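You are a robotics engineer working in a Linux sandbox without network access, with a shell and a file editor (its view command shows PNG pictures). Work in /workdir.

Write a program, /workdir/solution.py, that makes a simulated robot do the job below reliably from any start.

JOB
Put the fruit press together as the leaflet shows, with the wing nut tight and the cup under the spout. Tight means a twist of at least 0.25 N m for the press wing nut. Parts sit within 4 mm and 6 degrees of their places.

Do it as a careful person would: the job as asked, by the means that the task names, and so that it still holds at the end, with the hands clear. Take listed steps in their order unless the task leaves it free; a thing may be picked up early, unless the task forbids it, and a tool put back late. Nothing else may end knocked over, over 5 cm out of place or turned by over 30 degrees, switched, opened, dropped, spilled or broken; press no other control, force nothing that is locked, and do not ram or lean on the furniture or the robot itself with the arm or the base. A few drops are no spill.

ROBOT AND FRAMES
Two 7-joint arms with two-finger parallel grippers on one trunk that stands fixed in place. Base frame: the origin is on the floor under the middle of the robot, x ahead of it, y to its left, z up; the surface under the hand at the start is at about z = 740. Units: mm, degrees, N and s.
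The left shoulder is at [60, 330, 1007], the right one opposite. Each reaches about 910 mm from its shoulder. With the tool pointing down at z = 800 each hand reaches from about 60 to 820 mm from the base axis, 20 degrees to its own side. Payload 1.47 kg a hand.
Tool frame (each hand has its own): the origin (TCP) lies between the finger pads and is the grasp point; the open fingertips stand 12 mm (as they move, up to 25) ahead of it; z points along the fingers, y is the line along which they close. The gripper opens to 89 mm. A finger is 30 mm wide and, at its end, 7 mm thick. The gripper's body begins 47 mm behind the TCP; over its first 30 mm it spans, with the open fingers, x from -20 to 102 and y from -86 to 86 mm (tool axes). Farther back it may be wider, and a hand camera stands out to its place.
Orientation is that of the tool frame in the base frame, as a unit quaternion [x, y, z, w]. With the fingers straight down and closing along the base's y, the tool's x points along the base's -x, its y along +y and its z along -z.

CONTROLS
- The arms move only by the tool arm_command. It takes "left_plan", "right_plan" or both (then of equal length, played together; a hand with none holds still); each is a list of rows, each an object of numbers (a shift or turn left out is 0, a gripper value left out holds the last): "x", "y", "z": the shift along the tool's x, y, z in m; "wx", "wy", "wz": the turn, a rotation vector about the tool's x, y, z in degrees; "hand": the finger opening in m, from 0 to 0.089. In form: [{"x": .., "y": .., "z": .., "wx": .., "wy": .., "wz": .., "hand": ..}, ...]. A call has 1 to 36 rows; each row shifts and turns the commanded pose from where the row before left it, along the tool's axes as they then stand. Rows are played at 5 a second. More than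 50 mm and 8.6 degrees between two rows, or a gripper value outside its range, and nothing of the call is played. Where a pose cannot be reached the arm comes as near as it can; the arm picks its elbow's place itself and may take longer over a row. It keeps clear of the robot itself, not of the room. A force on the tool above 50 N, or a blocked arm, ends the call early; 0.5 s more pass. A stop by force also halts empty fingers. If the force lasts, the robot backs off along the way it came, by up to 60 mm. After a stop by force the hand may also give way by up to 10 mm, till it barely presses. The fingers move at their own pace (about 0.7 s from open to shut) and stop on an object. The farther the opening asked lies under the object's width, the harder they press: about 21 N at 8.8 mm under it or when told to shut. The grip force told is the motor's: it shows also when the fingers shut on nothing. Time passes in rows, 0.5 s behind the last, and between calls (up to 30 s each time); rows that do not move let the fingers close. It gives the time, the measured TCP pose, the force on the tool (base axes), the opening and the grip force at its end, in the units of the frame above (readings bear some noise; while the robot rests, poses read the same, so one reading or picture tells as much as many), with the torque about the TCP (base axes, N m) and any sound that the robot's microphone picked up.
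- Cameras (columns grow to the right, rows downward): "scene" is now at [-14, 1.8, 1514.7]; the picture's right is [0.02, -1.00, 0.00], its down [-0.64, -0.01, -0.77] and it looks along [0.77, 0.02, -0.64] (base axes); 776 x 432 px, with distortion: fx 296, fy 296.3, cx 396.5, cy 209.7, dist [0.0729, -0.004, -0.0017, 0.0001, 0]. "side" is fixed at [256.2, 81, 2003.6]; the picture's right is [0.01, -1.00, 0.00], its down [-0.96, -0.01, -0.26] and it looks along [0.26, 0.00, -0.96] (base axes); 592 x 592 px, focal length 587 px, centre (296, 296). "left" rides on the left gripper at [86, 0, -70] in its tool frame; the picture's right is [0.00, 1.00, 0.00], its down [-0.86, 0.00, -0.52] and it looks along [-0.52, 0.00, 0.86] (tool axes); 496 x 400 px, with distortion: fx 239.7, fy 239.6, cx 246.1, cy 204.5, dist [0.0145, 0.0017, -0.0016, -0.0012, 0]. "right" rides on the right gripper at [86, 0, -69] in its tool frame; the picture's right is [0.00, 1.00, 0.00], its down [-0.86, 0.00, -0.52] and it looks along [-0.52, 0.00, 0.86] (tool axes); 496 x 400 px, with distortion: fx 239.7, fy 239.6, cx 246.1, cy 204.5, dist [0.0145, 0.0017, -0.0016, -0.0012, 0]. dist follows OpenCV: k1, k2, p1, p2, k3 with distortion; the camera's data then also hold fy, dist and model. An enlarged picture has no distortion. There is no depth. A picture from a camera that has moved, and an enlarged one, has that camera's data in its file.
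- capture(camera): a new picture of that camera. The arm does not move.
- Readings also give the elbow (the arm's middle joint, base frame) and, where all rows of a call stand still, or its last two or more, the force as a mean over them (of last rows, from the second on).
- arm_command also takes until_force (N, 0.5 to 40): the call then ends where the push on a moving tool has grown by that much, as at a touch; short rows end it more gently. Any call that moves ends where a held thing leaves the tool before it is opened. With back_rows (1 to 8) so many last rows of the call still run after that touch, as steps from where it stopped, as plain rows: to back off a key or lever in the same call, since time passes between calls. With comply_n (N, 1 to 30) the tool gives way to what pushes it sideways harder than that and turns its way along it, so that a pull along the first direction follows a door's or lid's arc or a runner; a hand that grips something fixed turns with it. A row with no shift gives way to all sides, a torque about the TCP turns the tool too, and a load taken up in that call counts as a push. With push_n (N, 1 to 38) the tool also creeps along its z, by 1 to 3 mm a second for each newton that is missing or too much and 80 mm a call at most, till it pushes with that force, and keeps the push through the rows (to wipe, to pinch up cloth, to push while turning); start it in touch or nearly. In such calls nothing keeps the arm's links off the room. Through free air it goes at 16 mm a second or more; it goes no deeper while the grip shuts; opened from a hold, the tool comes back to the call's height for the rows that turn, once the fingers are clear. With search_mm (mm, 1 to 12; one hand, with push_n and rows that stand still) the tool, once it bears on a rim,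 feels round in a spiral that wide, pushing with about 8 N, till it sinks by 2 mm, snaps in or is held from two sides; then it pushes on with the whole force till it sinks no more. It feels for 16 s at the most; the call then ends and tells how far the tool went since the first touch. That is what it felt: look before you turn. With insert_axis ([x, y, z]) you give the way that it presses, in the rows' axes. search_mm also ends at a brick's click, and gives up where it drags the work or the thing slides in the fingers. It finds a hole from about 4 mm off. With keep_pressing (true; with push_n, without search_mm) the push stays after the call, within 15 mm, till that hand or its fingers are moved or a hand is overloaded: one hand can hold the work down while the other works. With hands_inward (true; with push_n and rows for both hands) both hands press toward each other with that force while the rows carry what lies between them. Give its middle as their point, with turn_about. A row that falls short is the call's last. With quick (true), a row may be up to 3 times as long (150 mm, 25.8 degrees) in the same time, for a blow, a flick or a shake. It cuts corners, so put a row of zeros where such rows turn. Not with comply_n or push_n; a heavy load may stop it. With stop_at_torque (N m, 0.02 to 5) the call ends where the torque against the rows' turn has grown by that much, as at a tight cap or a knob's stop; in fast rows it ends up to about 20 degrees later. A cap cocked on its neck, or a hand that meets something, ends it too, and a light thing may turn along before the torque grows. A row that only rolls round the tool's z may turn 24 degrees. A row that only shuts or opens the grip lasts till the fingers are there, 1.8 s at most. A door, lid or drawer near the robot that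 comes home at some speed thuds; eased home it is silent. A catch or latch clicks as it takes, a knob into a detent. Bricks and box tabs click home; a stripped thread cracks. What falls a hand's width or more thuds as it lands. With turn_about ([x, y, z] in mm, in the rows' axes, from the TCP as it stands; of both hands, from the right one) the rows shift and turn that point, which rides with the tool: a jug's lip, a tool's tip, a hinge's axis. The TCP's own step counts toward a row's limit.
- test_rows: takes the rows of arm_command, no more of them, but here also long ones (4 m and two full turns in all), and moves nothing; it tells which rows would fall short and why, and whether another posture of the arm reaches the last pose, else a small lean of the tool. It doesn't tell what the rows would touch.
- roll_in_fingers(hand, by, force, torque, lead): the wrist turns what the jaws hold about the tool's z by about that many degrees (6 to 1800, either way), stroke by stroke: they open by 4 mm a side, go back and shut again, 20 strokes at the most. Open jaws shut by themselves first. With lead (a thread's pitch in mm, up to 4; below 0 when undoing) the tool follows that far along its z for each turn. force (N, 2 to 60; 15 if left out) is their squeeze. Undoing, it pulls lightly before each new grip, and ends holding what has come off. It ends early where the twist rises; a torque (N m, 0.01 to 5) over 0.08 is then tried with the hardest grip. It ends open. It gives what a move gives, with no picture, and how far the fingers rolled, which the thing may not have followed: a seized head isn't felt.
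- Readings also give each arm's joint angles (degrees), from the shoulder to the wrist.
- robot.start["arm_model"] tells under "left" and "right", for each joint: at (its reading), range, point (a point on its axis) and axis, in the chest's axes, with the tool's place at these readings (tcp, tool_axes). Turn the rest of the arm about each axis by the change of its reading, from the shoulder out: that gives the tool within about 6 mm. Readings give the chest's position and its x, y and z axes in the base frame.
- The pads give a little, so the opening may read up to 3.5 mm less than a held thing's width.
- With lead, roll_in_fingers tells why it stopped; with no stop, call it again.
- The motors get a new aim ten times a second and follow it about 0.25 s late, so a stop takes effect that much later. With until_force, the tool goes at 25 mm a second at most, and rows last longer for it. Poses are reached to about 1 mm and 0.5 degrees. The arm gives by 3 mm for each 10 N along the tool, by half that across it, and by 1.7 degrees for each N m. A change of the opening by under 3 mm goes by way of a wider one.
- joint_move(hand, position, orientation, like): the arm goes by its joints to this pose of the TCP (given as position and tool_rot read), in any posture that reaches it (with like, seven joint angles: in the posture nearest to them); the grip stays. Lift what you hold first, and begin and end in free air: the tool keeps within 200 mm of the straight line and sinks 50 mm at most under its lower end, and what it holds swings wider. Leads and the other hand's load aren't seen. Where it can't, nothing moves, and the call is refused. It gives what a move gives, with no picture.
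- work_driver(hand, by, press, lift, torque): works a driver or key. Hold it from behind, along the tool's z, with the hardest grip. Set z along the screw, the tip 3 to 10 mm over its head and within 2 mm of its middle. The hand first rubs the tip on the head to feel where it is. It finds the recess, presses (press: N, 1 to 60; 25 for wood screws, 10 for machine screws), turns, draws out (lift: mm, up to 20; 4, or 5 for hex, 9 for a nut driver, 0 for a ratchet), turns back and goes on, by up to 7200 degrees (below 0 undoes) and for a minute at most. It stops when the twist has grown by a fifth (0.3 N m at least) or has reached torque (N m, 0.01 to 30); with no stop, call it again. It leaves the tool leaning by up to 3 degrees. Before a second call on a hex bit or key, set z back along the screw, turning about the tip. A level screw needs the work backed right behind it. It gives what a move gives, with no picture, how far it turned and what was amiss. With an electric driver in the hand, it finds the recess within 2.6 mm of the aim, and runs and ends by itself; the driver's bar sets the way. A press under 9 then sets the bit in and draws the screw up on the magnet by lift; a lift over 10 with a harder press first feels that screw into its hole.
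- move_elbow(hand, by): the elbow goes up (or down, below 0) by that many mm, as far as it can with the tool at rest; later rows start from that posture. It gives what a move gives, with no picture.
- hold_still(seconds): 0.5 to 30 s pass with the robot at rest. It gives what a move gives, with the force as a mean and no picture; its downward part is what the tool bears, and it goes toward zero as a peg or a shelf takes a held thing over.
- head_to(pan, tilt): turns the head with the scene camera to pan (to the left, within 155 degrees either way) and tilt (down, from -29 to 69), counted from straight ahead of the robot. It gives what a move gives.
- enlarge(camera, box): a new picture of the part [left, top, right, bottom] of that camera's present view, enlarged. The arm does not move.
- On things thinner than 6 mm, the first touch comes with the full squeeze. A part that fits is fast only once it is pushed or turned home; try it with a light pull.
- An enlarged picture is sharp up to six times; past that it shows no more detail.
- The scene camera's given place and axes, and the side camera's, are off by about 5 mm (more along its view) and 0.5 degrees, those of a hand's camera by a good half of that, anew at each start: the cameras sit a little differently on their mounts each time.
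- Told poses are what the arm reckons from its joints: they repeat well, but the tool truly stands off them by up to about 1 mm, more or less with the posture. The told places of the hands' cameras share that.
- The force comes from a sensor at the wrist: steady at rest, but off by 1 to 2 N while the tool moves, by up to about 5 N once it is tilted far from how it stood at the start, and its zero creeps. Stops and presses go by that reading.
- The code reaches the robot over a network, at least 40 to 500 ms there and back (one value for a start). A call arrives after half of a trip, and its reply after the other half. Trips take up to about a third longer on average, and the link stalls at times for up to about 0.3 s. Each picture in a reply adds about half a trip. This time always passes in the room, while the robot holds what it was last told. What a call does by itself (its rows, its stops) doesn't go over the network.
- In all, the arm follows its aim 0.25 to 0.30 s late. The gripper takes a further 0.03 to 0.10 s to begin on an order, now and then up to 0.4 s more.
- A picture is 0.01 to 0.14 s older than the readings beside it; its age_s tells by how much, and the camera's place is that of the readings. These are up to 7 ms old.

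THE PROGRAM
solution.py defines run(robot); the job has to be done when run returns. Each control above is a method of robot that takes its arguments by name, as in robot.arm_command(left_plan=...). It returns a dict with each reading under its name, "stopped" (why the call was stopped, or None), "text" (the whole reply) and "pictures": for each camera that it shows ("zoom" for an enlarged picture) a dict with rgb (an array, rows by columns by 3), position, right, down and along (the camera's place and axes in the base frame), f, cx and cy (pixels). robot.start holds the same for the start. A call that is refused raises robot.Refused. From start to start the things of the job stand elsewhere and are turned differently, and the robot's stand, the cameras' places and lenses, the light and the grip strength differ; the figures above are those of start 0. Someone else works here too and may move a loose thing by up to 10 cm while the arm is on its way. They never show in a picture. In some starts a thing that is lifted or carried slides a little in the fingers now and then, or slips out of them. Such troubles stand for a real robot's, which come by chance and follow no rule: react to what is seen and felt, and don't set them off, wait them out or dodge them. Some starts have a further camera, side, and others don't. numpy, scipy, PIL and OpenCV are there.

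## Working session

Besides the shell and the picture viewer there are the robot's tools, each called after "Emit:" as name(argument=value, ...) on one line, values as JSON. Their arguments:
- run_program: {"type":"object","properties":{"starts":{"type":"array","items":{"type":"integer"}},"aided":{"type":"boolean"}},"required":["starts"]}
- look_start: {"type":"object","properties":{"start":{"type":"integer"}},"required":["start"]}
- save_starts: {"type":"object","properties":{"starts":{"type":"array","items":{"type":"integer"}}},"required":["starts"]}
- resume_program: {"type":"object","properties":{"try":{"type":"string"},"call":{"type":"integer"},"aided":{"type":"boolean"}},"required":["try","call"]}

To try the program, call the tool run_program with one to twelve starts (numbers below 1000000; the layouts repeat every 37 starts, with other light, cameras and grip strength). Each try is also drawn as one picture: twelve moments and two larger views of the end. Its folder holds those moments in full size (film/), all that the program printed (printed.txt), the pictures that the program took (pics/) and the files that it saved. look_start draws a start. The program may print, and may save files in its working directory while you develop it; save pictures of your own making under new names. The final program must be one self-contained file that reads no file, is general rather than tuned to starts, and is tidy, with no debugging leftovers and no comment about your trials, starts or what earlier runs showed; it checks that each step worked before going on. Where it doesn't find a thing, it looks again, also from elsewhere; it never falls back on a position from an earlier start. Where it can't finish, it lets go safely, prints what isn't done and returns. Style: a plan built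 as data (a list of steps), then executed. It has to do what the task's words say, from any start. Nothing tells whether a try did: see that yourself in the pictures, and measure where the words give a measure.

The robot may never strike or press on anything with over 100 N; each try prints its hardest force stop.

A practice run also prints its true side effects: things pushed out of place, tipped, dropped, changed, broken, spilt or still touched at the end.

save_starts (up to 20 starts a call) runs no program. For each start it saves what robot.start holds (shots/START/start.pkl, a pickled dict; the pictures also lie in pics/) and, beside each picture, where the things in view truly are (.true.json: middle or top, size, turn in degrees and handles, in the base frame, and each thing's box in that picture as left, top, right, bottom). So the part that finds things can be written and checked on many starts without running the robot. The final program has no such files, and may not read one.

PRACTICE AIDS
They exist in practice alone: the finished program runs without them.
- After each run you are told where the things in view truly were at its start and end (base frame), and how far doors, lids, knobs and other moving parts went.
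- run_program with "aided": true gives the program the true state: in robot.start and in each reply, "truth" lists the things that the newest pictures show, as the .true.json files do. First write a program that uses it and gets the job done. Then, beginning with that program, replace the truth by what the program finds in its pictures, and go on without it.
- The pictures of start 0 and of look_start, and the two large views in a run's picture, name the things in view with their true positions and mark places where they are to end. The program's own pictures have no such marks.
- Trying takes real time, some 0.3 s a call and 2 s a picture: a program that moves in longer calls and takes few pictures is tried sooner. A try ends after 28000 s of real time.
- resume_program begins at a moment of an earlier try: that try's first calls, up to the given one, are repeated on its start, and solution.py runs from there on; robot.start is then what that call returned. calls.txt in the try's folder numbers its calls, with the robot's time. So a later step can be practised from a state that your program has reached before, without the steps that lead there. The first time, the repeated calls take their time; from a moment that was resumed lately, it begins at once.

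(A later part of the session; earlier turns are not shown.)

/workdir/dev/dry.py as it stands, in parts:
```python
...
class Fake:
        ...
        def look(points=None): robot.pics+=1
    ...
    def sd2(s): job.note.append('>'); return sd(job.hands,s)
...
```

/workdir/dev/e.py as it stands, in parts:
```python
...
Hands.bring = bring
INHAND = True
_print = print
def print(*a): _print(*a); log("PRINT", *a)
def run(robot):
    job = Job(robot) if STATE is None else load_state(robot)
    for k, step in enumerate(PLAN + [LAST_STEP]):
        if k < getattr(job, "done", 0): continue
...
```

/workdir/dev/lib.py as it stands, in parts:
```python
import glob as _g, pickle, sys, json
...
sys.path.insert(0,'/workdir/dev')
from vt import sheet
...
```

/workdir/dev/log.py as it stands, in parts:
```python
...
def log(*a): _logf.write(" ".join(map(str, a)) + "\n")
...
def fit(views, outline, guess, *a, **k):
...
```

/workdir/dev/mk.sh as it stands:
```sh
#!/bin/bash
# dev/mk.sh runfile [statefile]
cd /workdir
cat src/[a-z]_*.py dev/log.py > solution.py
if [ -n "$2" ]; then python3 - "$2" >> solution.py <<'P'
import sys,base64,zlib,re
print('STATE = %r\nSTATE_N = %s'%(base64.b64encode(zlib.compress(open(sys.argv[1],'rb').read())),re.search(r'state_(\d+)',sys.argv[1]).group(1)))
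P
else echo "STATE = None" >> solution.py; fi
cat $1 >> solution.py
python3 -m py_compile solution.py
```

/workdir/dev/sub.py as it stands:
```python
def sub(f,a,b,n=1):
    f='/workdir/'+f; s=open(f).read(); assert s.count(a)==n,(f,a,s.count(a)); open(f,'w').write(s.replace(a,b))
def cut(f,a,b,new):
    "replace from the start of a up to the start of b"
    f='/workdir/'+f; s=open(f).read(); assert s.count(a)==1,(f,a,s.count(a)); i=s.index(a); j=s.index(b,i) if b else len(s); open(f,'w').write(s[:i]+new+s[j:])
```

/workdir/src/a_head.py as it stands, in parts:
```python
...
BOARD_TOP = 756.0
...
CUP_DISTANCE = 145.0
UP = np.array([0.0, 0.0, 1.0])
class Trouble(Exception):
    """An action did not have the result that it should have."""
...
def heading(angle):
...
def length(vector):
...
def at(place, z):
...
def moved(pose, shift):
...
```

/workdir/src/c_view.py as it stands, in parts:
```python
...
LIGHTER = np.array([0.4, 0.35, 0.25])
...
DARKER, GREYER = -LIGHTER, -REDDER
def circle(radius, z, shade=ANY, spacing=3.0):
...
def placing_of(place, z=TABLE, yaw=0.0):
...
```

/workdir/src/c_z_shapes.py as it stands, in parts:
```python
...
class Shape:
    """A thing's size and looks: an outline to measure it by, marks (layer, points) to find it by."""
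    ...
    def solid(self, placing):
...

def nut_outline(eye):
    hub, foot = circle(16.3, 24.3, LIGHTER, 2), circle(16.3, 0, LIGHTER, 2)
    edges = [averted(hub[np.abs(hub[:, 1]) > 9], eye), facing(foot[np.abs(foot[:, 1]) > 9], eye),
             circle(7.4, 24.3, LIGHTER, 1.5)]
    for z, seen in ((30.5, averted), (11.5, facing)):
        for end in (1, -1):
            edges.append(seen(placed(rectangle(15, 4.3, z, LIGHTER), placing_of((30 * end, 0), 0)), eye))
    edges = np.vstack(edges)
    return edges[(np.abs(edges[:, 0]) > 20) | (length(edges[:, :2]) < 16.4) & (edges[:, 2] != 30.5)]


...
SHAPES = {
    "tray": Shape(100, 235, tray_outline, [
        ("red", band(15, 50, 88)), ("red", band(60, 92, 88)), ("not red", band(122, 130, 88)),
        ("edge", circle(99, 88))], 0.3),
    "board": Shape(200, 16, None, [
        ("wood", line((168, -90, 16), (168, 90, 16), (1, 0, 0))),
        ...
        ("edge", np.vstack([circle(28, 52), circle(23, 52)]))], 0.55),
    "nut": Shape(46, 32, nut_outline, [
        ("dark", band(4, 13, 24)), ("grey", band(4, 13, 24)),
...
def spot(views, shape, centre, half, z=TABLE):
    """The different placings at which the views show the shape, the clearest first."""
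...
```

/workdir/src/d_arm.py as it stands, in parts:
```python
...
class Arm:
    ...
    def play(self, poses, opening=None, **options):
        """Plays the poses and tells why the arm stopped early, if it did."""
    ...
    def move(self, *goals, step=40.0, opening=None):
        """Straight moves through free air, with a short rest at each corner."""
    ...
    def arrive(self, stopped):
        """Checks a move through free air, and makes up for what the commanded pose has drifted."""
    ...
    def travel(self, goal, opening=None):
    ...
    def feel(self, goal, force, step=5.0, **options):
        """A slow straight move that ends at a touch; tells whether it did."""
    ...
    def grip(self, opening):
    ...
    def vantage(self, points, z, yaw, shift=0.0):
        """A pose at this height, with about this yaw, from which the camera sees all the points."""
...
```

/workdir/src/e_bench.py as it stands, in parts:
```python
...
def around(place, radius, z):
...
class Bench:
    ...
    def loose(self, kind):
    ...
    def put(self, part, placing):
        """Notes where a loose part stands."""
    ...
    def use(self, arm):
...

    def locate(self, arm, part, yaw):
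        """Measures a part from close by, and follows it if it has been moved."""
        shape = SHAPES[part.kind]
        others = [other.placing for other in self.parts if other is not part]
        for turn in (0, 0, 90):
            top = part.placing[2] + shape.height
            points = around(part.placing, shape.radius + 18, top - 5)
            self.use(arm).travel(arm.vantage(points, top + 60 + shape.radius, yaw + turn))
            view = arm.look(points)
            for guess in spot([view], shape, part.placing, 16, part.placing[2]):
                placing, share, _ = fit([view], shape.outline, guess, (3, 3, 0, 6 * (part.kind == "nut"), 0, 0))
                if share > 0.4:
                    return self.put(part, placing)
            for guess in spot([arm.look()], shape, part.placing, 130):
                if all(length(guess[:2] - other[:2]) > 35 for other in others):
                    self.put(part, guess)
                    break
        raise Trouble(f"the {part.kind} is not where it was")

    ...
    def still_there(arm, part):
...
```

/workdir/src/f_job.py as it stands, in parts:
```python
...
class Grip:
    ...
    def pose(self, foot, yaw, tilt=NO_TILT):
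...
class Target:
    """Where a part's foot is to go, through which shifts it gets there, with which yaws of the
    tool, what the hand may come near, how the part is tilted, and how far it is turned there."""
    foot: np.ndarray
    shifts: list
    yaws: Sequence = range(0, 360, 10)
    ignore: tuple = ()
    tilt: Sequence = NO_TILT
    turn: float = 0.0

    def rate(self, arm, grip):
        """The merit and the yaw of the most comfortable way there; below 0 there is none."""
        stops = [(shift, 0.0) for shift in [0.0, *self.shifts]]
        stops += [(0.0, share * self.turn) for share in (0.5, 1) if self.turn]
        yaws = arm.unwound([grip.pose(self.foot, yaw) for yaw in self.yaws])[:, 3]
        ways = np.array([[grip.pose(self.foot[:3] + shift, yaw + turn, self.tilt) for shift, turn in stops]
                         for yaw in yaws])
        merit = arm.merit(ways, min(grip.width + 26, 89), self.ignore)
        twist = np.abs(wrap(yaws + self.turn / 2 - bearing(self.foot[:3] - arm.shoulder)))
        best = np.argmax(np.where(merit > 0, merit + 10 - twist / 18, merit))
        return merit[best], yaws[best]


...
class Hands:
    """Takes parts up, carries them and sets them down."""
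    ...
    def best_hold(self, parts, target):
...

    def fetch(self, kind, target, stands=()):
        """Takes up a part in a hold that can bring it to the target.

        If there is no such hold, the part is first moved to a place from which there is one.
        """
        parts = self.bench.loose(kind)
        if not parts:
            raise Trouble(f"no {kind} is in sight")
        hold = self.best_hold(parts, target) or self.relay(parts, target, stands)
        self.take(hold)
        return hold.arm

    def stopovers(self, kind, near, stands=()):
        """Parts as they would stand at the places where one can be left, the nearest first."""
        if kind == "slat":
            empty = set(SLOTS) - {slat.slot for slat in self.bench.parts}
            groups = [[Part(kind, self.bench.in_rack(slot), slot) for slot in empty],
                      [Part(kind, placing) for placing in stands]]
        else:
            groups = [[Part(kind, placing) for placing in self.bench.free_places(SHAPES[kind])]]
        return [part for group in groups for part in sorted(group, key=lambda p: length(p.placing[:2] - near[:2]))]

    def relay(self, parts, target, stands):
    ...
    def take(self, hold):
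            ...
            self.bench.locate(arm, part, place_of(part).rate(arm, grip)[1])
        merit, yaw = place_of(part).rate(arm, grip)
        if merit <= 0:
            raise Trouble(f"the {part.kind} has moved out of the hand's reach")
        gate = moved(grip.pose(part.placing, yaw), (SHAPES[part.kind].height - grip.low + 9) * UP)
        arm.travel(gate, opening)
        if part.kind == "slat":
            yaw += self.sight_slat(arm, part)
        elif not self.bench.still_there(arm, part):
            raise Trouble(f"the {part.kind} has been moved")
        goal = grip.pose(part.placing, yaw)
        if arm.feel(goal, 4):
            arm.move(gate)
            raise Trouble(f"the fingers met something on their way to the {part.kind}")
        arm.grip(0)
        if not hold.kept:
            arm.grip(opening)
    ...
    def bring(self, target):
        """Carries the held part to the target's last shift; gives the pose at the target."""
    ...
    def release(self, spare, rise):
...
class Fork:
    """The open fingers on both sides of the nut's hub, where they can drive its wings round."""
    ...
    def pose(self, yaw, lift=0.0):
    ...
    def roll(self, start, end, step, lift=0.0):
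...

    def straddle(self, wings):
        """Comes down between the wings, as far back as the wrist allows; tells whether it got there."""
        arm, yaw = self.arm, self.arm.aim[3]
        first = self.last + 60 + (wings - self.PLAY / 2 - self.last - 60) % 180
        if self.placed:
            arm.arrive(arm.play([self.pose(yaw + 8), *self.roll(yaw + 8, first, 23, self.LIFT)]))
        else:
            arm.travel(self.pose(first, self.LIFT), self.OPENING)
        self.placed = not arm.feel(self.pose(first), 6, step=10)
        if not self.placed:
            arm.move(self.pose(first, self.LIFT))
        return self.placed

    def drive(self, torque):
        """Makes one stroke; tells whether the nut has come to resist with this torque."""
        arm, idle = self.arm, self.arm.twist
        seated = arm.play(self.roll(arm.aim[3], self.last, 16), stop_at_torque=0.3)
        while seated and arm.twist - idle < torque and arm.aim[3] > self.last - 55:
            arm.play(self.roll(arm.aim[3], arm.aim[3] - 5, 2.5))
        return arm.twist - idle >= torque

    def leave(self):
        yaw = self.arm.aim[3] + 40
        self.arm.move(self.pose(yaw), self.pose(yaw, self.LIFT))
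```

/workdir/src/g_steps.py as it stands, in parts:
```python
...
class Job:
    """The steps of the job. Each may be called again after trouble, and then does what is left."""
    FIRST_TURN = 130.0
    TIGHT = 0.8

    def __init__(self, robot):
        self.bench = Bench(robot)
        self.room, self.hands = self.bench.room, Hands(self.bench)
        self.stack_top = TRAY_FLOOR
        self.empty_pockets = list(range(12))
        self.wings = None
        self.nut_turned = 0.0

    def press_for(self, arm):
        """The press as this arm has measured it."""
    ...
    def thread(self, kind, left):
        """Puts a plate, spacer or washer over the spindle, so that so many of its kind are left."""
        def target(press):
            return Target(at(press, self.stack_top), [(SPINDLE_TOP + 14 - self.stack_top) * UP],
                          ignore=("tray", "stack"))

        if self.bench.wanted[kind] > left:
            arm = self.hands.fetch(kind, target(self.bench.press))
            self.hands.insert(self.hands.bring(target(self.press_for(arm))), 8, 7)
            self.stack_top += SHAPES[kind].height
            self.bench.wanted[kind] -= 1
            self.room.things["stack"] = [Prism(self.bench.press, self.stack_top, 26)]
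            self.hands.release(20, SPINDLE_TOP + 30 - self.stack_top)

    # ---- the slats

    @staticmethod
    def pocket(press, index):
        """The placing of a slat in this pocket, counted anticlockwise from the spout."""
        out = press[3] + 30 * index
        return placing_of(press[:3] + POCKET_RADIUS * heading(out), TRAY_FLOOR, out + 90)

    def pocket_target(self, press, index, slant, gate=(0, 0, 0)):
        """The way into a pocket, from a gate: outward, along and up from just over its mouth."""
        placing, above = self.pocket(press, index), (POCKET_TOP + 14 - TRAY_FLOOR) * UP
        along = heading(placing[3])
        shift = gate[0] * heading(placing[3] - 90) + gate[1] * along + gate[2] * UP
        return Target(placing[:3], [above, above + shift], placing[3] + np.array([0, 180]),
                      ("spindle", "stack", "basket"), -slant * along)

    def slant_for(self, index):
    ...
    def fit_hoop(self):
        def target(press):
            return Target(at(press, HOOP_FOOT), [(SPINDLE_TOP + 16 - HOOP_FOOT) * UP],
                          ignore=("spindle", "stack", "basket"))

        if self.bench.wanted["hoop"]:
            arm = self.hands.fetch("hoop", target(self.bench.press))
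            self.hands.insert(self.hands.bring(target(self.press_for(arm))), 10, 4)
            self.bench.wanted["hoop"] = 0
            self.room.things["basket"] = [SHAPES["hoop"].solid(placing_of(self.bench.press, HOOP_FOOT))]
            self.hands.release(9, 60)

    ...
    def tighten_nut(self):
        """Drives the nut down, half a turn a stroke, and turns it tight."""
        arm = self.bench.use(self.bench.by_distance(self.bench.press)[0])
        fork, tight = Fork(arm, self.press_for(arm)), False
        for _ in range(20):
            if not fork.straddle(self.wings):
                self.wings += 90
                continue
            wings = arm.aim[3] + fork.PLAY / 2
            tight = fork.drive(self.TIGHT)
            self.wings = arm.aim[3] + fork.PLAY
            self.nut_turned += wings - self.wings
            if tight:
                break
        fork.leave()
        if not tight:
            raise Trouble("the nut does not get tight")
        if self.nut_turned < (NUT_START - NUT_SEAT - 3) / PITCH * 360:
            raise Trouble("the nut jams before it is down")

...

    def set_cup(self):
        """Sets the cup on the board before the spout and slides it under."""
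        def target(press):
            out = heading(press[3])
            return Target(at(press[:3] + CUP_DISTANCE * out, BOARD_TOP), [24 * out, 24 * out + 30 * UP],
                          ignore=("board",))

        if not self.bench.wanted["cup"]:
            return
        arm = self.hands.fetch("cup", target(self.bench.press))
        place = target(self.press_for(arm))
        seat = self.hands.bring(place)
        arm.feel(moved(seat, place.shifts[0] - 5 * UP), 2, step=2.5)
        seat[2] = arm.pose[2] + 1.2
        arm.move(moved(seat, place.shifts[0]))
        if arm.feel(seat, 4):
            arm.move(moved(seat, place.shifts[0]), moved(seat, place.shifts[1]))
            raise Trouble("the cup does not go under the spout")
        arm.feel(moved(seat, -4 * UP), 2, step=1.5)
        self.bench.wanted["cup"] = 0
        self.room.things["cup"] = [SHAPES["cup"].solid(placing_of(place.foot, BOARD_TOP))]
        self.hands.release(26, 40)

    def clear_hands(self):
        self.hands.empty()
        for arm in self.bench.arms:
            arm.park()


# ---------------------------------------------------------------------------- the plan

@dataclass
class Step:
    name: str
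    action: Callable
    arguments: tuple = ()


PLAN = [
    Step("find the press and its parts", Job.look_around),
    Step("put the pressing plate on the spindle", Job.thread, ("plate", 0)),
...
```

```bash
cd /workdir && python3 - <<'P'
exec(open('dev/sub.py').read())
sub('src/c_z_shapes.py','def nut_outline(eye):','''def mark_outline(eye):
    """The black ring on the board that marks the cup's place."""
    return np.vstack([circle(29, 0, DARKER), circle(31.4, 0, LIGHTER)])


def nut_outline(eye):''')
sub('src/c_z_shapes.py','''    "nut": Shape(46''','''    "mark": Shape(31, 0, mark_outline, [
        ("dark", circle(30.2, 0)), ("not dark", circle(24, 0)), ("wood", circle(24, 0))], 0.15),
    "nut": Shape(46''')
cut('src/e_bench.py','    def locate(self','    @staticmethod\n    def still_there','''    def measure(self, arm, shape, placing, yaw):
        """The placing of a thing as seen from close by; None if it is not about where expected."""
        top = placing[2] + shape.height
        points = around(placing, shape.radius + 18, top - 5)
        self.use(arm).travel(arm.vantage(points, top + 60 + shape.radius, yaw))
        view = arm.look(points)
        for guess in spot([view], shape, placing, 16, placing[2]):
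            placing, share, _ = fit([view], shape.outline, guess, (3, 3, 0, 6 * (len(shape.yaws) > 1), 0, 0))
            if share > 0.4:
                return placing
        return None

    def locate(self, arm, part, yaw):
        """Measures a part, and follows it if it has been moved."""
        shape = SHAPES[part.kind]
        others = [other.placing for other in self.parts if other is not part]
        for turn in (0, 0, 90):
            placing = self.measure(arm, shape, part.placing, yaw + turn)
            if placing is not None:
                return self.put(part, placing)
            for guess in spot([arm.look()], shape, part.placing, 130):
                if all(length(guess[:2] - other[:2]) > 35 for other in others):
                    self.put(part, guess)
                    break
        raise Trouble(f"the {part.kind} is not where it was")

    def locate_mark(self, arm):
        """Measures the cup's place, and takes note if the press has turned."""
        mark = placing_of(self.press[:3] + CUP_DISTANCE * heading(self.press[3]), BOARD_TOP)
        for turn, shift in ((0, 0), (50, -25), (-50, 25)):
            guess = moved(mark, shift * heading(self.press[3] + 90))
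            placing = self.measure(arm, SHAPES["mark"], guess, self.press[3] + turn)
            if placing is not None:
                return placing
        raise Trouble("the cup's ring is not in sight")

''')
sub('src/e_bench.py','''        """Measures the cup's place, and takes note if the press has turned."""''','''        """Measures the cup's place anew, since tightening the nut can turn the press."""''')
cut('src/e_bench.py','    @staticmethod\n    def still_there','    @staticmethod\n    def measure_slat','''    @staticmethod
    def offset(arm, kind, placing):
        """How far a thing under the hand is from this placing; infinite if it is not seen."""
        found, share, _ = fit([arm.look()], SHAPES[kind].outline, placing, (2, 2, 0, 0, 0, 0), (3, 1.5))
        return (found - placing)[:3] if share > 0.3 else np.full(3, math.inf)

''')
sub('src/f_job.py','elif not self.bench.still_there(arm, part):','elif length(self.bench.offset(arm, part.kind, part.placing)) > 3:')
sub('src/f_job.py','''    tool, what the hand may come near, how the part is tilted, and how far it is turned there."""''','''    tool, what the hand may come near, how the part is tilted, how far it is turned there, and
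    how far the hand may lean."""''')
sub('src/f_job.py','''    turn: float = 0.0

''','''    turn: float = 0.0
    most_lean: float = 90.0

''')
sub('src/f_job.py','''        stops = [(shift, 0.0)''','''        if abs(grip.lean) > self.most_lean:
            return -1.0, 0.0
        stops = [(shift, 0.0)''')
cut('src/f_job.py','    def straddle(self',None,'''    def straddle(self, wings):
        """Comes down between the wings, as far back as the wrist allows; tells whether it got there."""
        arm = self.arm
        first = self.last + 60 + (wings - self.PLAY / 2 - self.last - 60) % 180
        if self.placed:
            arm.arrive(arm.play(self.roll(arm.aim[3], first, 23, self.LIFT)))
        else:
            arm.travel(self.pose(first, self.LIFT), self.OPENING)
        self.placed = not arm.feel(self.pose(first), 6, step=10)
        if not self.placed:
            arm.move(self.pose(first, self.LIFT))
        return self.placed

    def drive(self, free, torque):
        """Makes one stroke, quickly while the nut runs free; tells whether it resists with this torque."""
        arm, idle = self.arm, self.arm.twist
        brake = np.clip(arm.aim[3] - self.PLAY / 2 - free, self.last, arm.aim[3])
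        seated = arm.play(self.roll(arm.aim[3], brake, 16) + self.roll(brake, self.last, 3), stop_at_torque=0.3)
        while seated and arm.twist - idle < torque and arm.aim[3] > self.last - 55:
            arm.play(self.roll(arm.aim[3], arm.aim[3] - 4, 2))
        return arm.twist - idle >= torque

    def back_off(self):
        """Turns back till the fingers stand clear of the wings."""
        self.arm.play(self.roll(self.arm.aim[3], self.arm.aim[3] + 12, 6))

    def leave(self):
        yaw = self.arm.aim[3] + 12
        self.arm.move(self.pose(yaw), self.pose(yaw, self.LIFT))
''')
sub('src/g_steps.py','TIGHT = 0.8','FREE_RUN = 2100.0\n    TIGHT = 0.55')
sub('src/g_steps.py','''            tight = fork.drive(self.TIGHT)
            self.wings = arm.aim[3] + fork.PLAY
            self.nut_turned += wings - self.wings
''','''            tight = fork.drive(self.FREE_RUN - self.nut_turned, self.TIGHT)
            self.wings = arm.aim[3] + fork.PLAY
            self.nut_turned += wings - self.wings
            fork.back_off()
''')
sub('src/g_steps.py','''                          ignore=("spindle", "stack", "basket"))

        if self.bench.wanted["hoop"]''','''                          ignore=("spindle", "stack", "basket"), most_lean=5)

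        if self.bench.wanted["hoop"]''')
sub('src/g_steps.py','target(self.press_for(arm))), 10, 4)','target(self.press_for(arm))), 10, 9)')
sub('src/g_steps.py','target(self.press_for(arm))), 8, 7)','target(self.press_for(arm))), 8, 16)')
cut('src/g_steps.py','    def set_cup(self','    def clear_hands','''    def set_cup(self):
        """Sets the cup on the board before the spout and slides it under."""
        out = heading(self.bench.press[3])

        def target(foot):
            return Target(at(foot, BOARD_TOP), [24 * out, 24 * out + 30 * UP], ignore=("board",))

        if self.bench.wanted["cup"]:
            expected = target(self.bench.press[:3] + CUP_DISTANCE * out)
            hold = self.hands.choose("cup", expected)
            self.mark = self.bench.locate_mark(hold.arm)
            self.hands.take(hold)
            self.slide_cup(hold.arm, target(self.mark))
        if length(self.cup_offset) > 3.5:
            raise Trouble("the cup is not on its ring")

    def slide_cup(self, arm, target):
        seat = self.hands.bring(target)
        arm.feel(moved(seat, target.shifts[0] - 5 * UP), 2, step=2.5)
        seat[2] = arm.pose[2] + 1.2
        arm.move(moved(seat, target.shifts[0]))
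        if arm.feel(seat, 4):
            arm.move(moved(seat, target.shifts[0]), moved(seat, target.shifts[1]))
            raise Trouble("the cup does not go under the spout")
        arm.feel(moved(seat, -4 * UP), 2, step=1.5)
        self.bench.wanted["cup"] = 0
        self.room.things["cup"] = [SHAPES["cup"].solid(self.mark)]
        seat[2] = arm.pose[2]
        self.hands.release(26, 40)
        for _ in range(2):
            self.cup_offset = self.bench.offset(arm, "cup", self.mark)
            if not 2 < length(self.cup_offset) < 12:
                return
            arm.feel(moved(seat, self.cup_offset), 4)
            arm.grip(0)
            arm.feel(seat, 6)
            arm.grip(80)
            arm.move(moved(seat, 40 * UP))
        self.cup_offset = self.bench.offset(arm, "cup", self.mark)

''')
sub('src/g_steps.py','''        self.wings = None
''','''        self.wings = self.mark = self.cup_offset = None
''')
cut('src/f_job.py','    def fetch(self','    def stopovers(','''    def choose(self, kind, target, stands=()):
        """A hold on a part of this kind that can bring it to the target.

        If there is none, the part is first moved to a place from which there is one.
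        """
        parts = self.bench.loose(kind)
        if not parts:
            raise Trouble(f"no {kind} is in sight")
        return self.best_hold(parts, target) or self.relay(parts, target, stands)

    def fetch(self, kind, target, stands=()):
        hold = self.choose(kind, target, stands)
        self.take(hold)
        return hold.arm

''')
P
cat dev/dry.py dev/dryall.sh dev/drysteps.py
```

```text
# kinematic dry run of the planning on saved layouts (dev only): python3 dev/dry.py seed jitter starts...
exec(open('/workdir/dev/lib.py').read())
import time, copy, traceback
LAY=pickle.load(open('/workdir/tmp/layouts.pkl','rb'))
class Fake:
    class Refused(Exception): pass
    def __init__(s,n):
        s.start=pickle.load(open(f'/workdir/shots/{n}/start.pkl','rb')); s.r={k:v for k,v in s.start.items() if k!='pictures'}; s.t=0; s.calls=0; s.pics=0
    def out(s,stopped=None):
        s.calls+=1; s.t+=0.9
        for a in s.job.bench.arms:
            s.r[a.side+'_elbow']=np.array(a.posture(a.aim[None])[3][0,-1]); s.r[a.side+'_joint angles']=[0]*7
        return dict(s.r,stopped=stopped)
    def arm_command(s,**k):
        for h in('left','right'):
            for row in k.get(h+'_plan',[]):
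                R=Rotation.from_quat(s.r[h+'_tool_rot']); d=np.array([row.get(c,0) for c in 'xyz'])*1000; w=np.array([row.get('w'+c,0) for c in 'xyz'])
                assert length(d)<=50 and (length(w)<=8.6 or length(w[:2])<1e-6 and abs(w[2])<=24),(d,w)
                s.r[h+'_position']=s.r[h+'_position']+R.apply(d); s.r[h+'_tool_rot']=(R*Rotation.from_rotvec(w,degrees=True)).as_quat(); s.t+=max(0.2,length(d)/25*('until_force' in k))
                if 'hand' in row: s.r[h+'_grip_width']=row['hand']*1000 or s.w
        if 'until_force' in k and k['until_force']==5: return s.out('pull')
        if k.get('stop_at_torque') and s.job.nut_turned>1950: s.seated=True; return s.out('torque')
        if getattr(s,'seated',0):
            for h in('left','right'): s.r[h+'_moment']=[0,0,1.0]
        return s.out()
    def joint_move(s,hand,position,orientation,like): s.r[hand+'_position']=np.array(position); s.r[hand+'_tool_rot']=orientation; s.t+=2.5; return s.out()
    def move_elbow(s,**k): s.t-=0.9; return s.out()
def stub(job,robot,d):
    b=job.bench
    def find_press():
        job.clear_hands(); b.set_press(d['press'].copy())
    def survey():
        job.clear_hands(); b.room.things.pop('unseen',None)
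        if b.rack is not None: return
        for p in d['leaflet']: b.room.things['leaflet']=[Leaflet(p,p[3])]
        b.put_rack(d['rack'].copy())
        for k in b.wanted:
            for p in d[k]: b.put(Part(k,p),p.copy())
    b.find_press=find_press; b.survey=survey
    for a in b.arms:
        def look(points=None): robot.pics+=1
        a.look=look; a.search=lambda *x:None
    g=globals()
    def spot(views,shape,centre,half,z=TABLE): return [np.array(centre,float).copy()]
    g['spot']=spot; g['fit']=lambda views,outline,guess,freedom,spans=None,mount=None:(guess.copy(),1.0,mount)
    take=Hands.take
    def take2(hold,*a,**k):
        robot.w=hold.grip.width; job.note.append('%s%s%+d'%(hold.part.kind[:2],hold.arm.side[0].upper(),hold.grip.lean) if hold.part.kind!='slat' else '%s%s'%(hold.arm.side[0].upper(),hold.grip.lean or '')); return take(job.hands,hold,*a,**k)
    job.hands.take=take2; job.note=[]
    sd=Hands.set_down
    def sd2(s): job.note.append('>'); return sd(job.hands,s)
    job.hands.set_down=sd2
def layout(n,rng,jit):
    d=copy.deepcopy(LAY[n])
    if n==4: d['cup']=[placing_of((225,-271))]
    if jit:
        sh=np.r_[rng.uniform(-jit,jit)*0.5,rng.uniform(-jit,jit)*1.5,0,0,0,0]
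        for k,v in d.items():
            for p in (v if isinstance(v,list) else [v]): p+=sh
    return d
if __name__=='__main__':
    rng=np.random.default_rng(int(sys.argv[1]))
    for n in map(int,sys.argv[3:]):
        d=layout(n,rng,float(sys.argv[2])); robot=Fake(n); job=robot.job=Job(robot); stub(job,robot,d); t=time.time(); res='ok'
        exec(open('/workdir/dev/drysteps.py').read())
        print(n,d['press'][:2].round(),res,'sim%d calls%d pics%d cpu%d'%(robot.t,robot.calls,robot.pics,time.time()-t),' '.join(job.note),flush=True)
#!/bin/bash
cd /workdir; export OMP_NUM_THREADS=1 OPENBLAS_NUM_THREADS=1
(timeout 560 python3 dev/dry.py $1 $2 0 2 4 6 7 8 10 12 14 16 > tmp/d1.txt 2>&1 &  timeout 560 python3 dev/dry.py $1 $2 1 3 5 9 11 13 15 17 18 19 > tmp/d2.txt 2>&1; wait); sort -n tmp/d1.txt tmp/d2.txt
for step in PLAN+[LAST_STEP]:
    try: step.action(job,*step.arguments)
    except Trouble as e: res='TROUBLE '+step.name+': '+str(e); break
```

```bash
cd /workdir && python3 - <<'P'
exec(open('dev/sub.py').read())
sub('dev/dry.py',"    take=Hands.take\n","    g['best_fit']=lambda view,outline,guess,*a:(guess.copy(),1.0)\n    take=Hands.take\n")
sub('dev/dry.py',"def sd2(s): job.note.append('>'); return sd(job.hands,s)","def sd2(s): job.note.append('>'); return sd(job.hands,s)")
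sub('dev/dry.py',"if k.get('stop_at_torque') and s.job.nut_turned>1950","if k.get('stop_at_torque') and s.job.nut_turned>2000")
P
time dev/dryall.sh 0 0
```

```text
0 [618. 170.] ok sim753 calls324 pics51 cpu31 plR+40 spR+40 spL+40 spR-25 L L L L L L L L L L L L hoR+0 > hoL+0 waL-12 nuL-12 cuL+20
1 [460. -90.] ok sim691 calls296 pics49 cpu42 plR+40 spR+40 spR+40 spL+0 L L L L L L L L L L L L hoR+0 waR+0 nuR+0 cuR+20
2 [399. 286.] ok sim733 calls299 pics49 cpu39 plR+40 spR+40 spR+40 spL+0 L L L L L L L L L L L L hoL+0 waR-12 nuL-12 cuL+20
3 [450. 115.] ok sim723 calls297 pics49 cpu40 plR+40 spR+40 spR+40 spL+0 L L L L L L L L L L L L hoR+0 waL-12 nuL+32 cuL+20
4 [ 393. -329.] ok sim706 calls305 pics49 cpu43 plR+40 spR+40 spR+40 spR-12 R R R R R R R R R R R R-12 hoR+0 waR+40 nuR+0 cuR+40
5 [504. 185.] ok sim740 calls307 pics49 cpu38 plR+40 spR+40 spR+40 spR-12 L L L L L L L L L L L L hoR+0 waL+20 nuL+20 cuR+20
6 [410. 260.] ok sim700 calls287 pics49 cpu41 plR+40 spR+40 spR+40 spL+0 L L L L L L L L L L L L hoL+0 waL+20 nuL+0 cuL+20
7 [ 666. -120.] ok sim771 calls330 pics51 cpu29 plR+40 spR+40 spR+40 spR-12 R-12 R-12 R R-12 R20 R-25 R40 L32 L-25 L20 L20 L hoR+0 waR-12 nuL+0 > nuR-12 cuR+0
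8 [407. 201.] ok sim711 calls295 pics49 cpu37 plR+40 spR+40 spR+40 spR+0 L L L L L L L L L L L L hoR+0 waL-12 nuL+32 cuL+20
9 [673.  -1.] ok sim805 calls338 pics50 cpu29 plR+40 spR+40 spR+40 spR+20 R32 L L L-12 L-25 L32 L > R-38 L-38 L-12 L L L-12 hoR+0 waL+20 nuL-25 cuR+20
10 [541. 210.] ok sim741 calls318 pics51 cpu33 plR+40 spR+40 spL+40 spL-25 L L L L L L L L L L L-12 L20 hoR-25 > hoL+0 waL-12 nuL+20 cuL+20
11 [404. 162.] ok sim714 calls293 pics49 cpu38 plR+40 spR+40 spR+40 spL+0 L L L L L L L L L L L-12 L32 hoR+0 waR+0 nuL+20 cuL+20
12 [460. 310.] ok sim715 calls289 pics49 cpu38 plR+40 spR+40 spR+40 spL+0 L L L L L L L L L L L L hoL+0 waL+20 nuL+20 cuL+20
13 [442. 312.] ok sim690 calls301 pics49 cpu34 plR+40 spR+40 spL+40 spL+32 L L L L L L L L L L L L hoL+0 waL-12 nuL+20 cuL+20
14 [413.  74.] ok sim770 calls318 pics49 cpu38 plR+40 spR+40 spL+40 spR+0 L L L L L L L L L L L L hoR+0 waL+20 nuR+0 cuR+32
15 [498.  25.] ok sim755 calls305 pics49 cpu40 plR+40 spR+40 spR+40 spR+0 L L L L L L L L L L L L hoR+0 waR-12 nuR+0 cuR+20
16 [493. 207.] ok sim723 calls300 pics49 cpu38 plR+40 spR+40 spL+40 spL+0 L L L L L L L L L L L L hoR+0 waL+0 nuL+20 cuL+20
17 [516. 329.] ok sim689 calls284 pics49 cpu39 plL+40 spL+40 spL+40 spL+0 L L L L L L L L L L L L hoL+0 waL+0 nuL-12 cuL+20
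18 [672.  34.] ok sim770 calls320 pics49 cpu32 plR+40 spR+40 spR+40 spR+20 R-25 R40 L L-12 L-12 L-25 L32 L-12 L-12 L L L hoR+0 waR+20 nuL-12 cuR+0
19 [517. 183.] ok sim720 calls299 pics49 cpu36 plR+40 spR+40 spL+40 spL+0 L L L L L L L L L L L L hoR+0 waL+20 nuL+20 cuL+20
real	6m14.820s
user	12m22.497s
sys	0m0.324s
```

```bash
cd /workdir && python3 - <<'P'
exec(open('dev/sub.py').read())
sub('dev/e.py','INHAND = True\n','''INHAND = True
_leave = Fork.leave
def leave(self):
    _leave(self); self.arm.look(); log("   NUTPIC", self.middle, self.arm.mount)
Fork.leave = leave
''')
P
dev/mk.sh dev/e.py
```

```text
(no output)
```

Emit:
run_program(starts=[44,41,47,55], aided=true)

```text
start 44: the program ran to its end; ended at 965 s after 386 calls; force stops 0; side effects: none; picture: runs/022_start44/film.png
truly, at the start (base frame, mm): fruit press base middle [628.0, -120.0, 857.0], turned -180.0 degrees; press slat middle [565.0, 228.0, 803.0], turned -93.0 degrees; press slat middle [563.0, 168.0, 803.0], turned -93.0 degrees; press slat middle [560.0, 108.0, 803.0], turned -93.0 degrees; press slat middle [557.0, 48.0, 803.0], turned -93.0 degrees; press slat middle [631.0, 225.0, 803.0], turned -93.0 degrees; press slat middle [628.0, 165.0, 803.0], turned -93.0 degrees; press slat middle [625.0, 105.0, 803.0], turned -93.0 degrees; press slat middle [622.0, 45.0, 803.0], turned -93.0 degrees; press slat middle [697.0, 222.0, 803.0], turned -93.0 degrees; press slat middle [694.0, 162.0, 803.0], turned -93.0 degrees; press slat middle [691.0, 102.0, 803.0], turned -93.0 degrees; press slat middle [688.0, 42.0, 803.0], turned -93.0 degrees; pressing plate middle [539.0, -566.0, 760.0], turned 108.0 degrees; spacer block middle [522.0, -444.0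, 755.0], turned 68.0 degrees; spacer block middle [548.0, -286.0, 755.0], turned -130.0 degrees
truly, at the end (base frame, mm): fruit press base middle [628.0, -120.0, 857.0], turned -180.0 degrees; press slat middle [736.0, -119.0, 873.0], turned -90.0 degrees; press slat middle [605.0, -154.0, 873.0], turned 120.0 degrees; press slat middle [726.0, -154.0, 873.0], turned -120.0 degrees; press slat middle [701.0, -180.0, 873.0], turned -150.0 degrees; press slat middle [726.0, -85.0, 873.0], turned 120.0 degrees; press slat middle [700.0, -59.0, 873.0], turned -30.0 degrees; press slat middle [630.0, -180.0, 873.0], turned 150.0 degrees; press slat middle [595.0, -120.0, 873.0], turned -90.0 degrees; press slat middle [665.0, -50.0, 873.0], turned 180.0 degrees; press slat middle [630.0, -60.0, 873.0], turned 30.0 degrees; press slat middle [605.0, -86.0, 873.0], turned 60.0 degrees; press slat middle [666.0, -190.0, 873.0], turned -180.0 degrees; pressing plate middle [666.0, -120.0, 836.0], turned 98.0 degrees; spacer block middle [666.0, -119.0, 871.0], turned -2.0 degrees; spacer block middle [666.0, -119.0, 901.0], turned 171.0 degrees

start 41: the program ran to its end; ended at 860 s after 381 calls; force stops 0; side effects: none; picture: runs/022_start41/film.png
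truly, at the start (base frame, mm): fruit press base middle [396.0, -292.0, 857.0], turned 86.0 degrees; press slat middle [441.0, 115.0, 803.0], turned -89.0 degrees; press slat middle [442.0, 55.0, 803.0], turned -89.0 degrees; press slat middle [442.0, -5.0, 803.0], turned -89.0 degrees; press slat middle [443.0, -65.0, 803.0], turned -89.0 degrees; press slat middle [507.0, 116.0, 803.0], turned -89.0 degrees; press slat middle [508.0, 56.0, 803.0], turned -89.0 degrees; press slat middle [508.0, -4.0, 803.0], turned -89.0 degrees; press slat middle [509.0, -64.0, 803.0], turned -89.0 degrees; press slat middle [573.0, 116.0, 803.0], turned -89.0 degrees; press slat middle [574.0, 56.0, 803.0], turned -89.0 degrees; press slat middle [574.0, -4.0, 803.0], turned -89.0 degrees; press slat middle [575.0, -64.0, 803.0], turned -89.0 degrees; pressing plate middle [281.0, -694.0, 760.0], turned 141.0 degrees; spacer block middle [406.0, -513.0, 755.0], turned -47.0 degrees; spacer block middle [421.0, -607.0, 755.0], turned -68.0 degrees
truly, at the end (base frame, mm): fruit press base middle [396.0, -292.0, 857.0], turned 86.0 degrees; press slat middle [390.0, -399.0, 873.0], turned 176.0 degrees; press slat middle [324.0, -326.0, 873.0], turned -94.0 degrees; press slat middle [362.0, -266.0, 873.0], turned -153.0 degrees; press slat middle [398.0, -259.0, 873.0], turned 177.0 degrees; press slat middle [463.0, -334.0, 873.0], turned -93.0 degrees; press slat middle [425.0, -391.0, 873.0], turned -153.0 degrees; press slat middle [331.0, -361.0, 873.0], turned 117.0 degrees; press slat middle [336.0, -290.0, 873.0], turned -123.0 degrees; press slat middle [432.0, -271.0, 873.0], turned 146.0 degrees; press slat middle [456.0, -298.0, 873.0], turned 116.0 degrees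; press slat middle [452.0, -367.0, 873.0], turned -124.0 degrees; press slat middle [355.0, -387.0, 873.0], turned 146.0 degrees; pressing plate middle [394.0, -329.0, 836.0], turned -159.0 degrees; spacer block middle [394.0, -329.0, 901.0], turned -16.0 degrees; spacer block middle [393.0, -329.0, 931.0], turned -134.0 degrees
find the press and its parts: the right camera cannot make out the press
find the press and its parts: the right camera cannot make out the press
find the press and its parts: the right camera cannot make out the press

start 47: the program ran to its end; ended at 803 s after 372 calls; force stops 0; side effects: none; picture: runs/022_start47/film.png
truly, at the start (base frame, mm): fruit press base middle [528.0, 175.0, 857.0], turned -110.0 degrees; press slat middle [577.0, 588.0, 803.0], turned -83.0 degrees; press slat middle [584.0, 528.0, 803.0], turned -83.0 degrees; press slat middle [592.0, 469.0, 803.0], turned -83.0 degrees; press slat middle [599.0, 409.0, 803.0], turned -83.0 degrees; press slat middle [642.0, 596.0, 803.0], turned -83.0 degrees; press slat middle [650.0, 536.0, 803.0], turned -83.0 degrees; press slat middle [657.0, 477.0, 803.0], turned -83.0 degrees; press slat middle [665.0, 417.0, 803.0], turned -83.0 degrees; press slat middle [708.0, 604.0, 803.0], turned -83.0 degrees; press slat middle [715.0, 545.0, 803.0], turned -83.0 degrees; press slat middle [723.0, 485.0, 803.0], turned -83.0 degrees; press slat middle [730.0, 425.0, 803.0], turned -83.0 degrees; pressing plate middle [570.0, -245.0, 760.0], turned 14.0 degrees; spacer block middle [571.0, -56.0, 755.0], turned -98.0 degrees; spacer block middle [731.0, 152.0, 755.0], turned 161.0 degrees
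truly, at the end (base frame, mm): fruit press base middle [528.0, 175.0, 857.0], turned -110.0 degrees; press slat middle [607.0, 186.0, 873.0], turned -110.0 degrees; press slat middle [586.0, 156.0, 873.0], turned -141.0 degrees; press slat middle [553.0, 141.0, 873.0], turned -171.0 degrees; press slat middle [516.0, 145.0, 873.0], turned 159.0 degrees; press slat middle [530.0, 279.0, 873.0], turned -171.0 degrees; press slat middle [566.0, 276.0, 873.0], turned 160.0 degrees; press slat middle [595.0, 255.0, 873.0], turned 130.0 degrees; press slat middle [610.0, 222.0, 873.0], turned 100.0 degrees; press slat middle [488.0, 165.0, 873.0], turned -50.0 degrees; press slat middle [472.0, 198.0, 873.0], turned 100.0 degrees; press slat middle [476.0, 235.0, 873.0], turned -110.0 degrees; press slat middle [496.0, 264.0, 873.0], turned -140.0 degrees; pressing plate middle [541.0, 211.0, 836.0], turned -116.0 degrees; spacer block middle [540.0, 210.0, 871.0], turned 112.0 degrees; spacer block middle [542.0, 210.0, 901.0], turned -49.0 degrees
put the pressing plate on the spindle: the plate has been moved

start 55: the program ran to its end; ended at 918 s after 403 calls; force stops 0; side effects: none; picture: runs/022_start55/film.png
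truly, at the start (base frame, mm): fruit press base middle [636.0, 25.0, 857.0], turned -166.0 degrees; press slat middle [462.0, 405.0, 803.0], turned -78.0 degrees; press slat middle [474.0, 346.0, 803.0], turned -78.0 degrees; press slat middle [486.0, 287.0, 803.0], turned -78.0 degrees; press slat middle [498.0, 228.0, 803.0], turned -78.0 degrees; press slat middle [527.0, 418.0, 803.0], turned -78.0 degrees; press slat middle [539.0, 359.0, 803.0], turned -78.0 degrees; press slat middle [551.0, 300.0, 803.0], turned -78.0 degrees; press slat middle [563.0, 242.0, 803.0], turned -78.0 degrees; press slat middle [591.0, 431.0, 803.0], turned -78.0 degrees; press slat middle [604.0, 372.0, 803.0], turned -78.0 degrees; press slat middle [616.0, 314.0, 803.0], turned -78.0 degrees; press slat middle [628.0, 255.0, 803.0], turned -78.0 degrees; pressing plate middle [502.0, -361.0, 760.0], turned -157.0 degrees; spacer block middle [546.0, -192.0, 755.0], turned -64.0 degrees; spacer block middle [664.0, -167.0, 755.0], turned -104.0 degrees
truly, at the end (base frame, mm): fruit press base middle [636.0, 25.0, 857.0], turned -166.0 degrees; press slat middle [605.0, 17.0, 873.0], turned -76.0 degrees; press slat middle [622.0, -15.0, 873.0], turned -46.0 degrees; press slat middle [739.0, 15.0, 873.0], turned -106.0 degrees; press slat middle [721.0, -16.0, 873.0], turned -136.0 degrees; press slat middle [653.0, -33.0, 873.0], turned -16.0 degrees; press slat middle [690.0, -34.0, 873.0], turned 14.0 degrees; press slat middle [740.0, 51.0, 873.0], turned 104.0 degrees; press slat middle [722.0, 83.0, 873.0], turned -46.0 degrees; press slat middle [692.0, 101.0, 873.0], turned -16.0 degrees; press slat middle [655.0, 102.0, 873.0], turned 14.0 degrees; press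 slat middle [624.0, 85.0, 873.0], turned 44.0 degrees; press slat middle [605.0, 53.0, 873.0], turned -106.0 degrees; pressing plate middle [672.0, 34.0, 836.0], turned -6.0 degrees; spacer block middle [671.0, 34.0, 871.0], turned 45.0 degrees; spacer block middle [672.0, 34.0, 901.0], turned 116.0 degrees
stand slat 7 in its pocket: the slat does not go home
start the wing nut: the nut is not where it was
```

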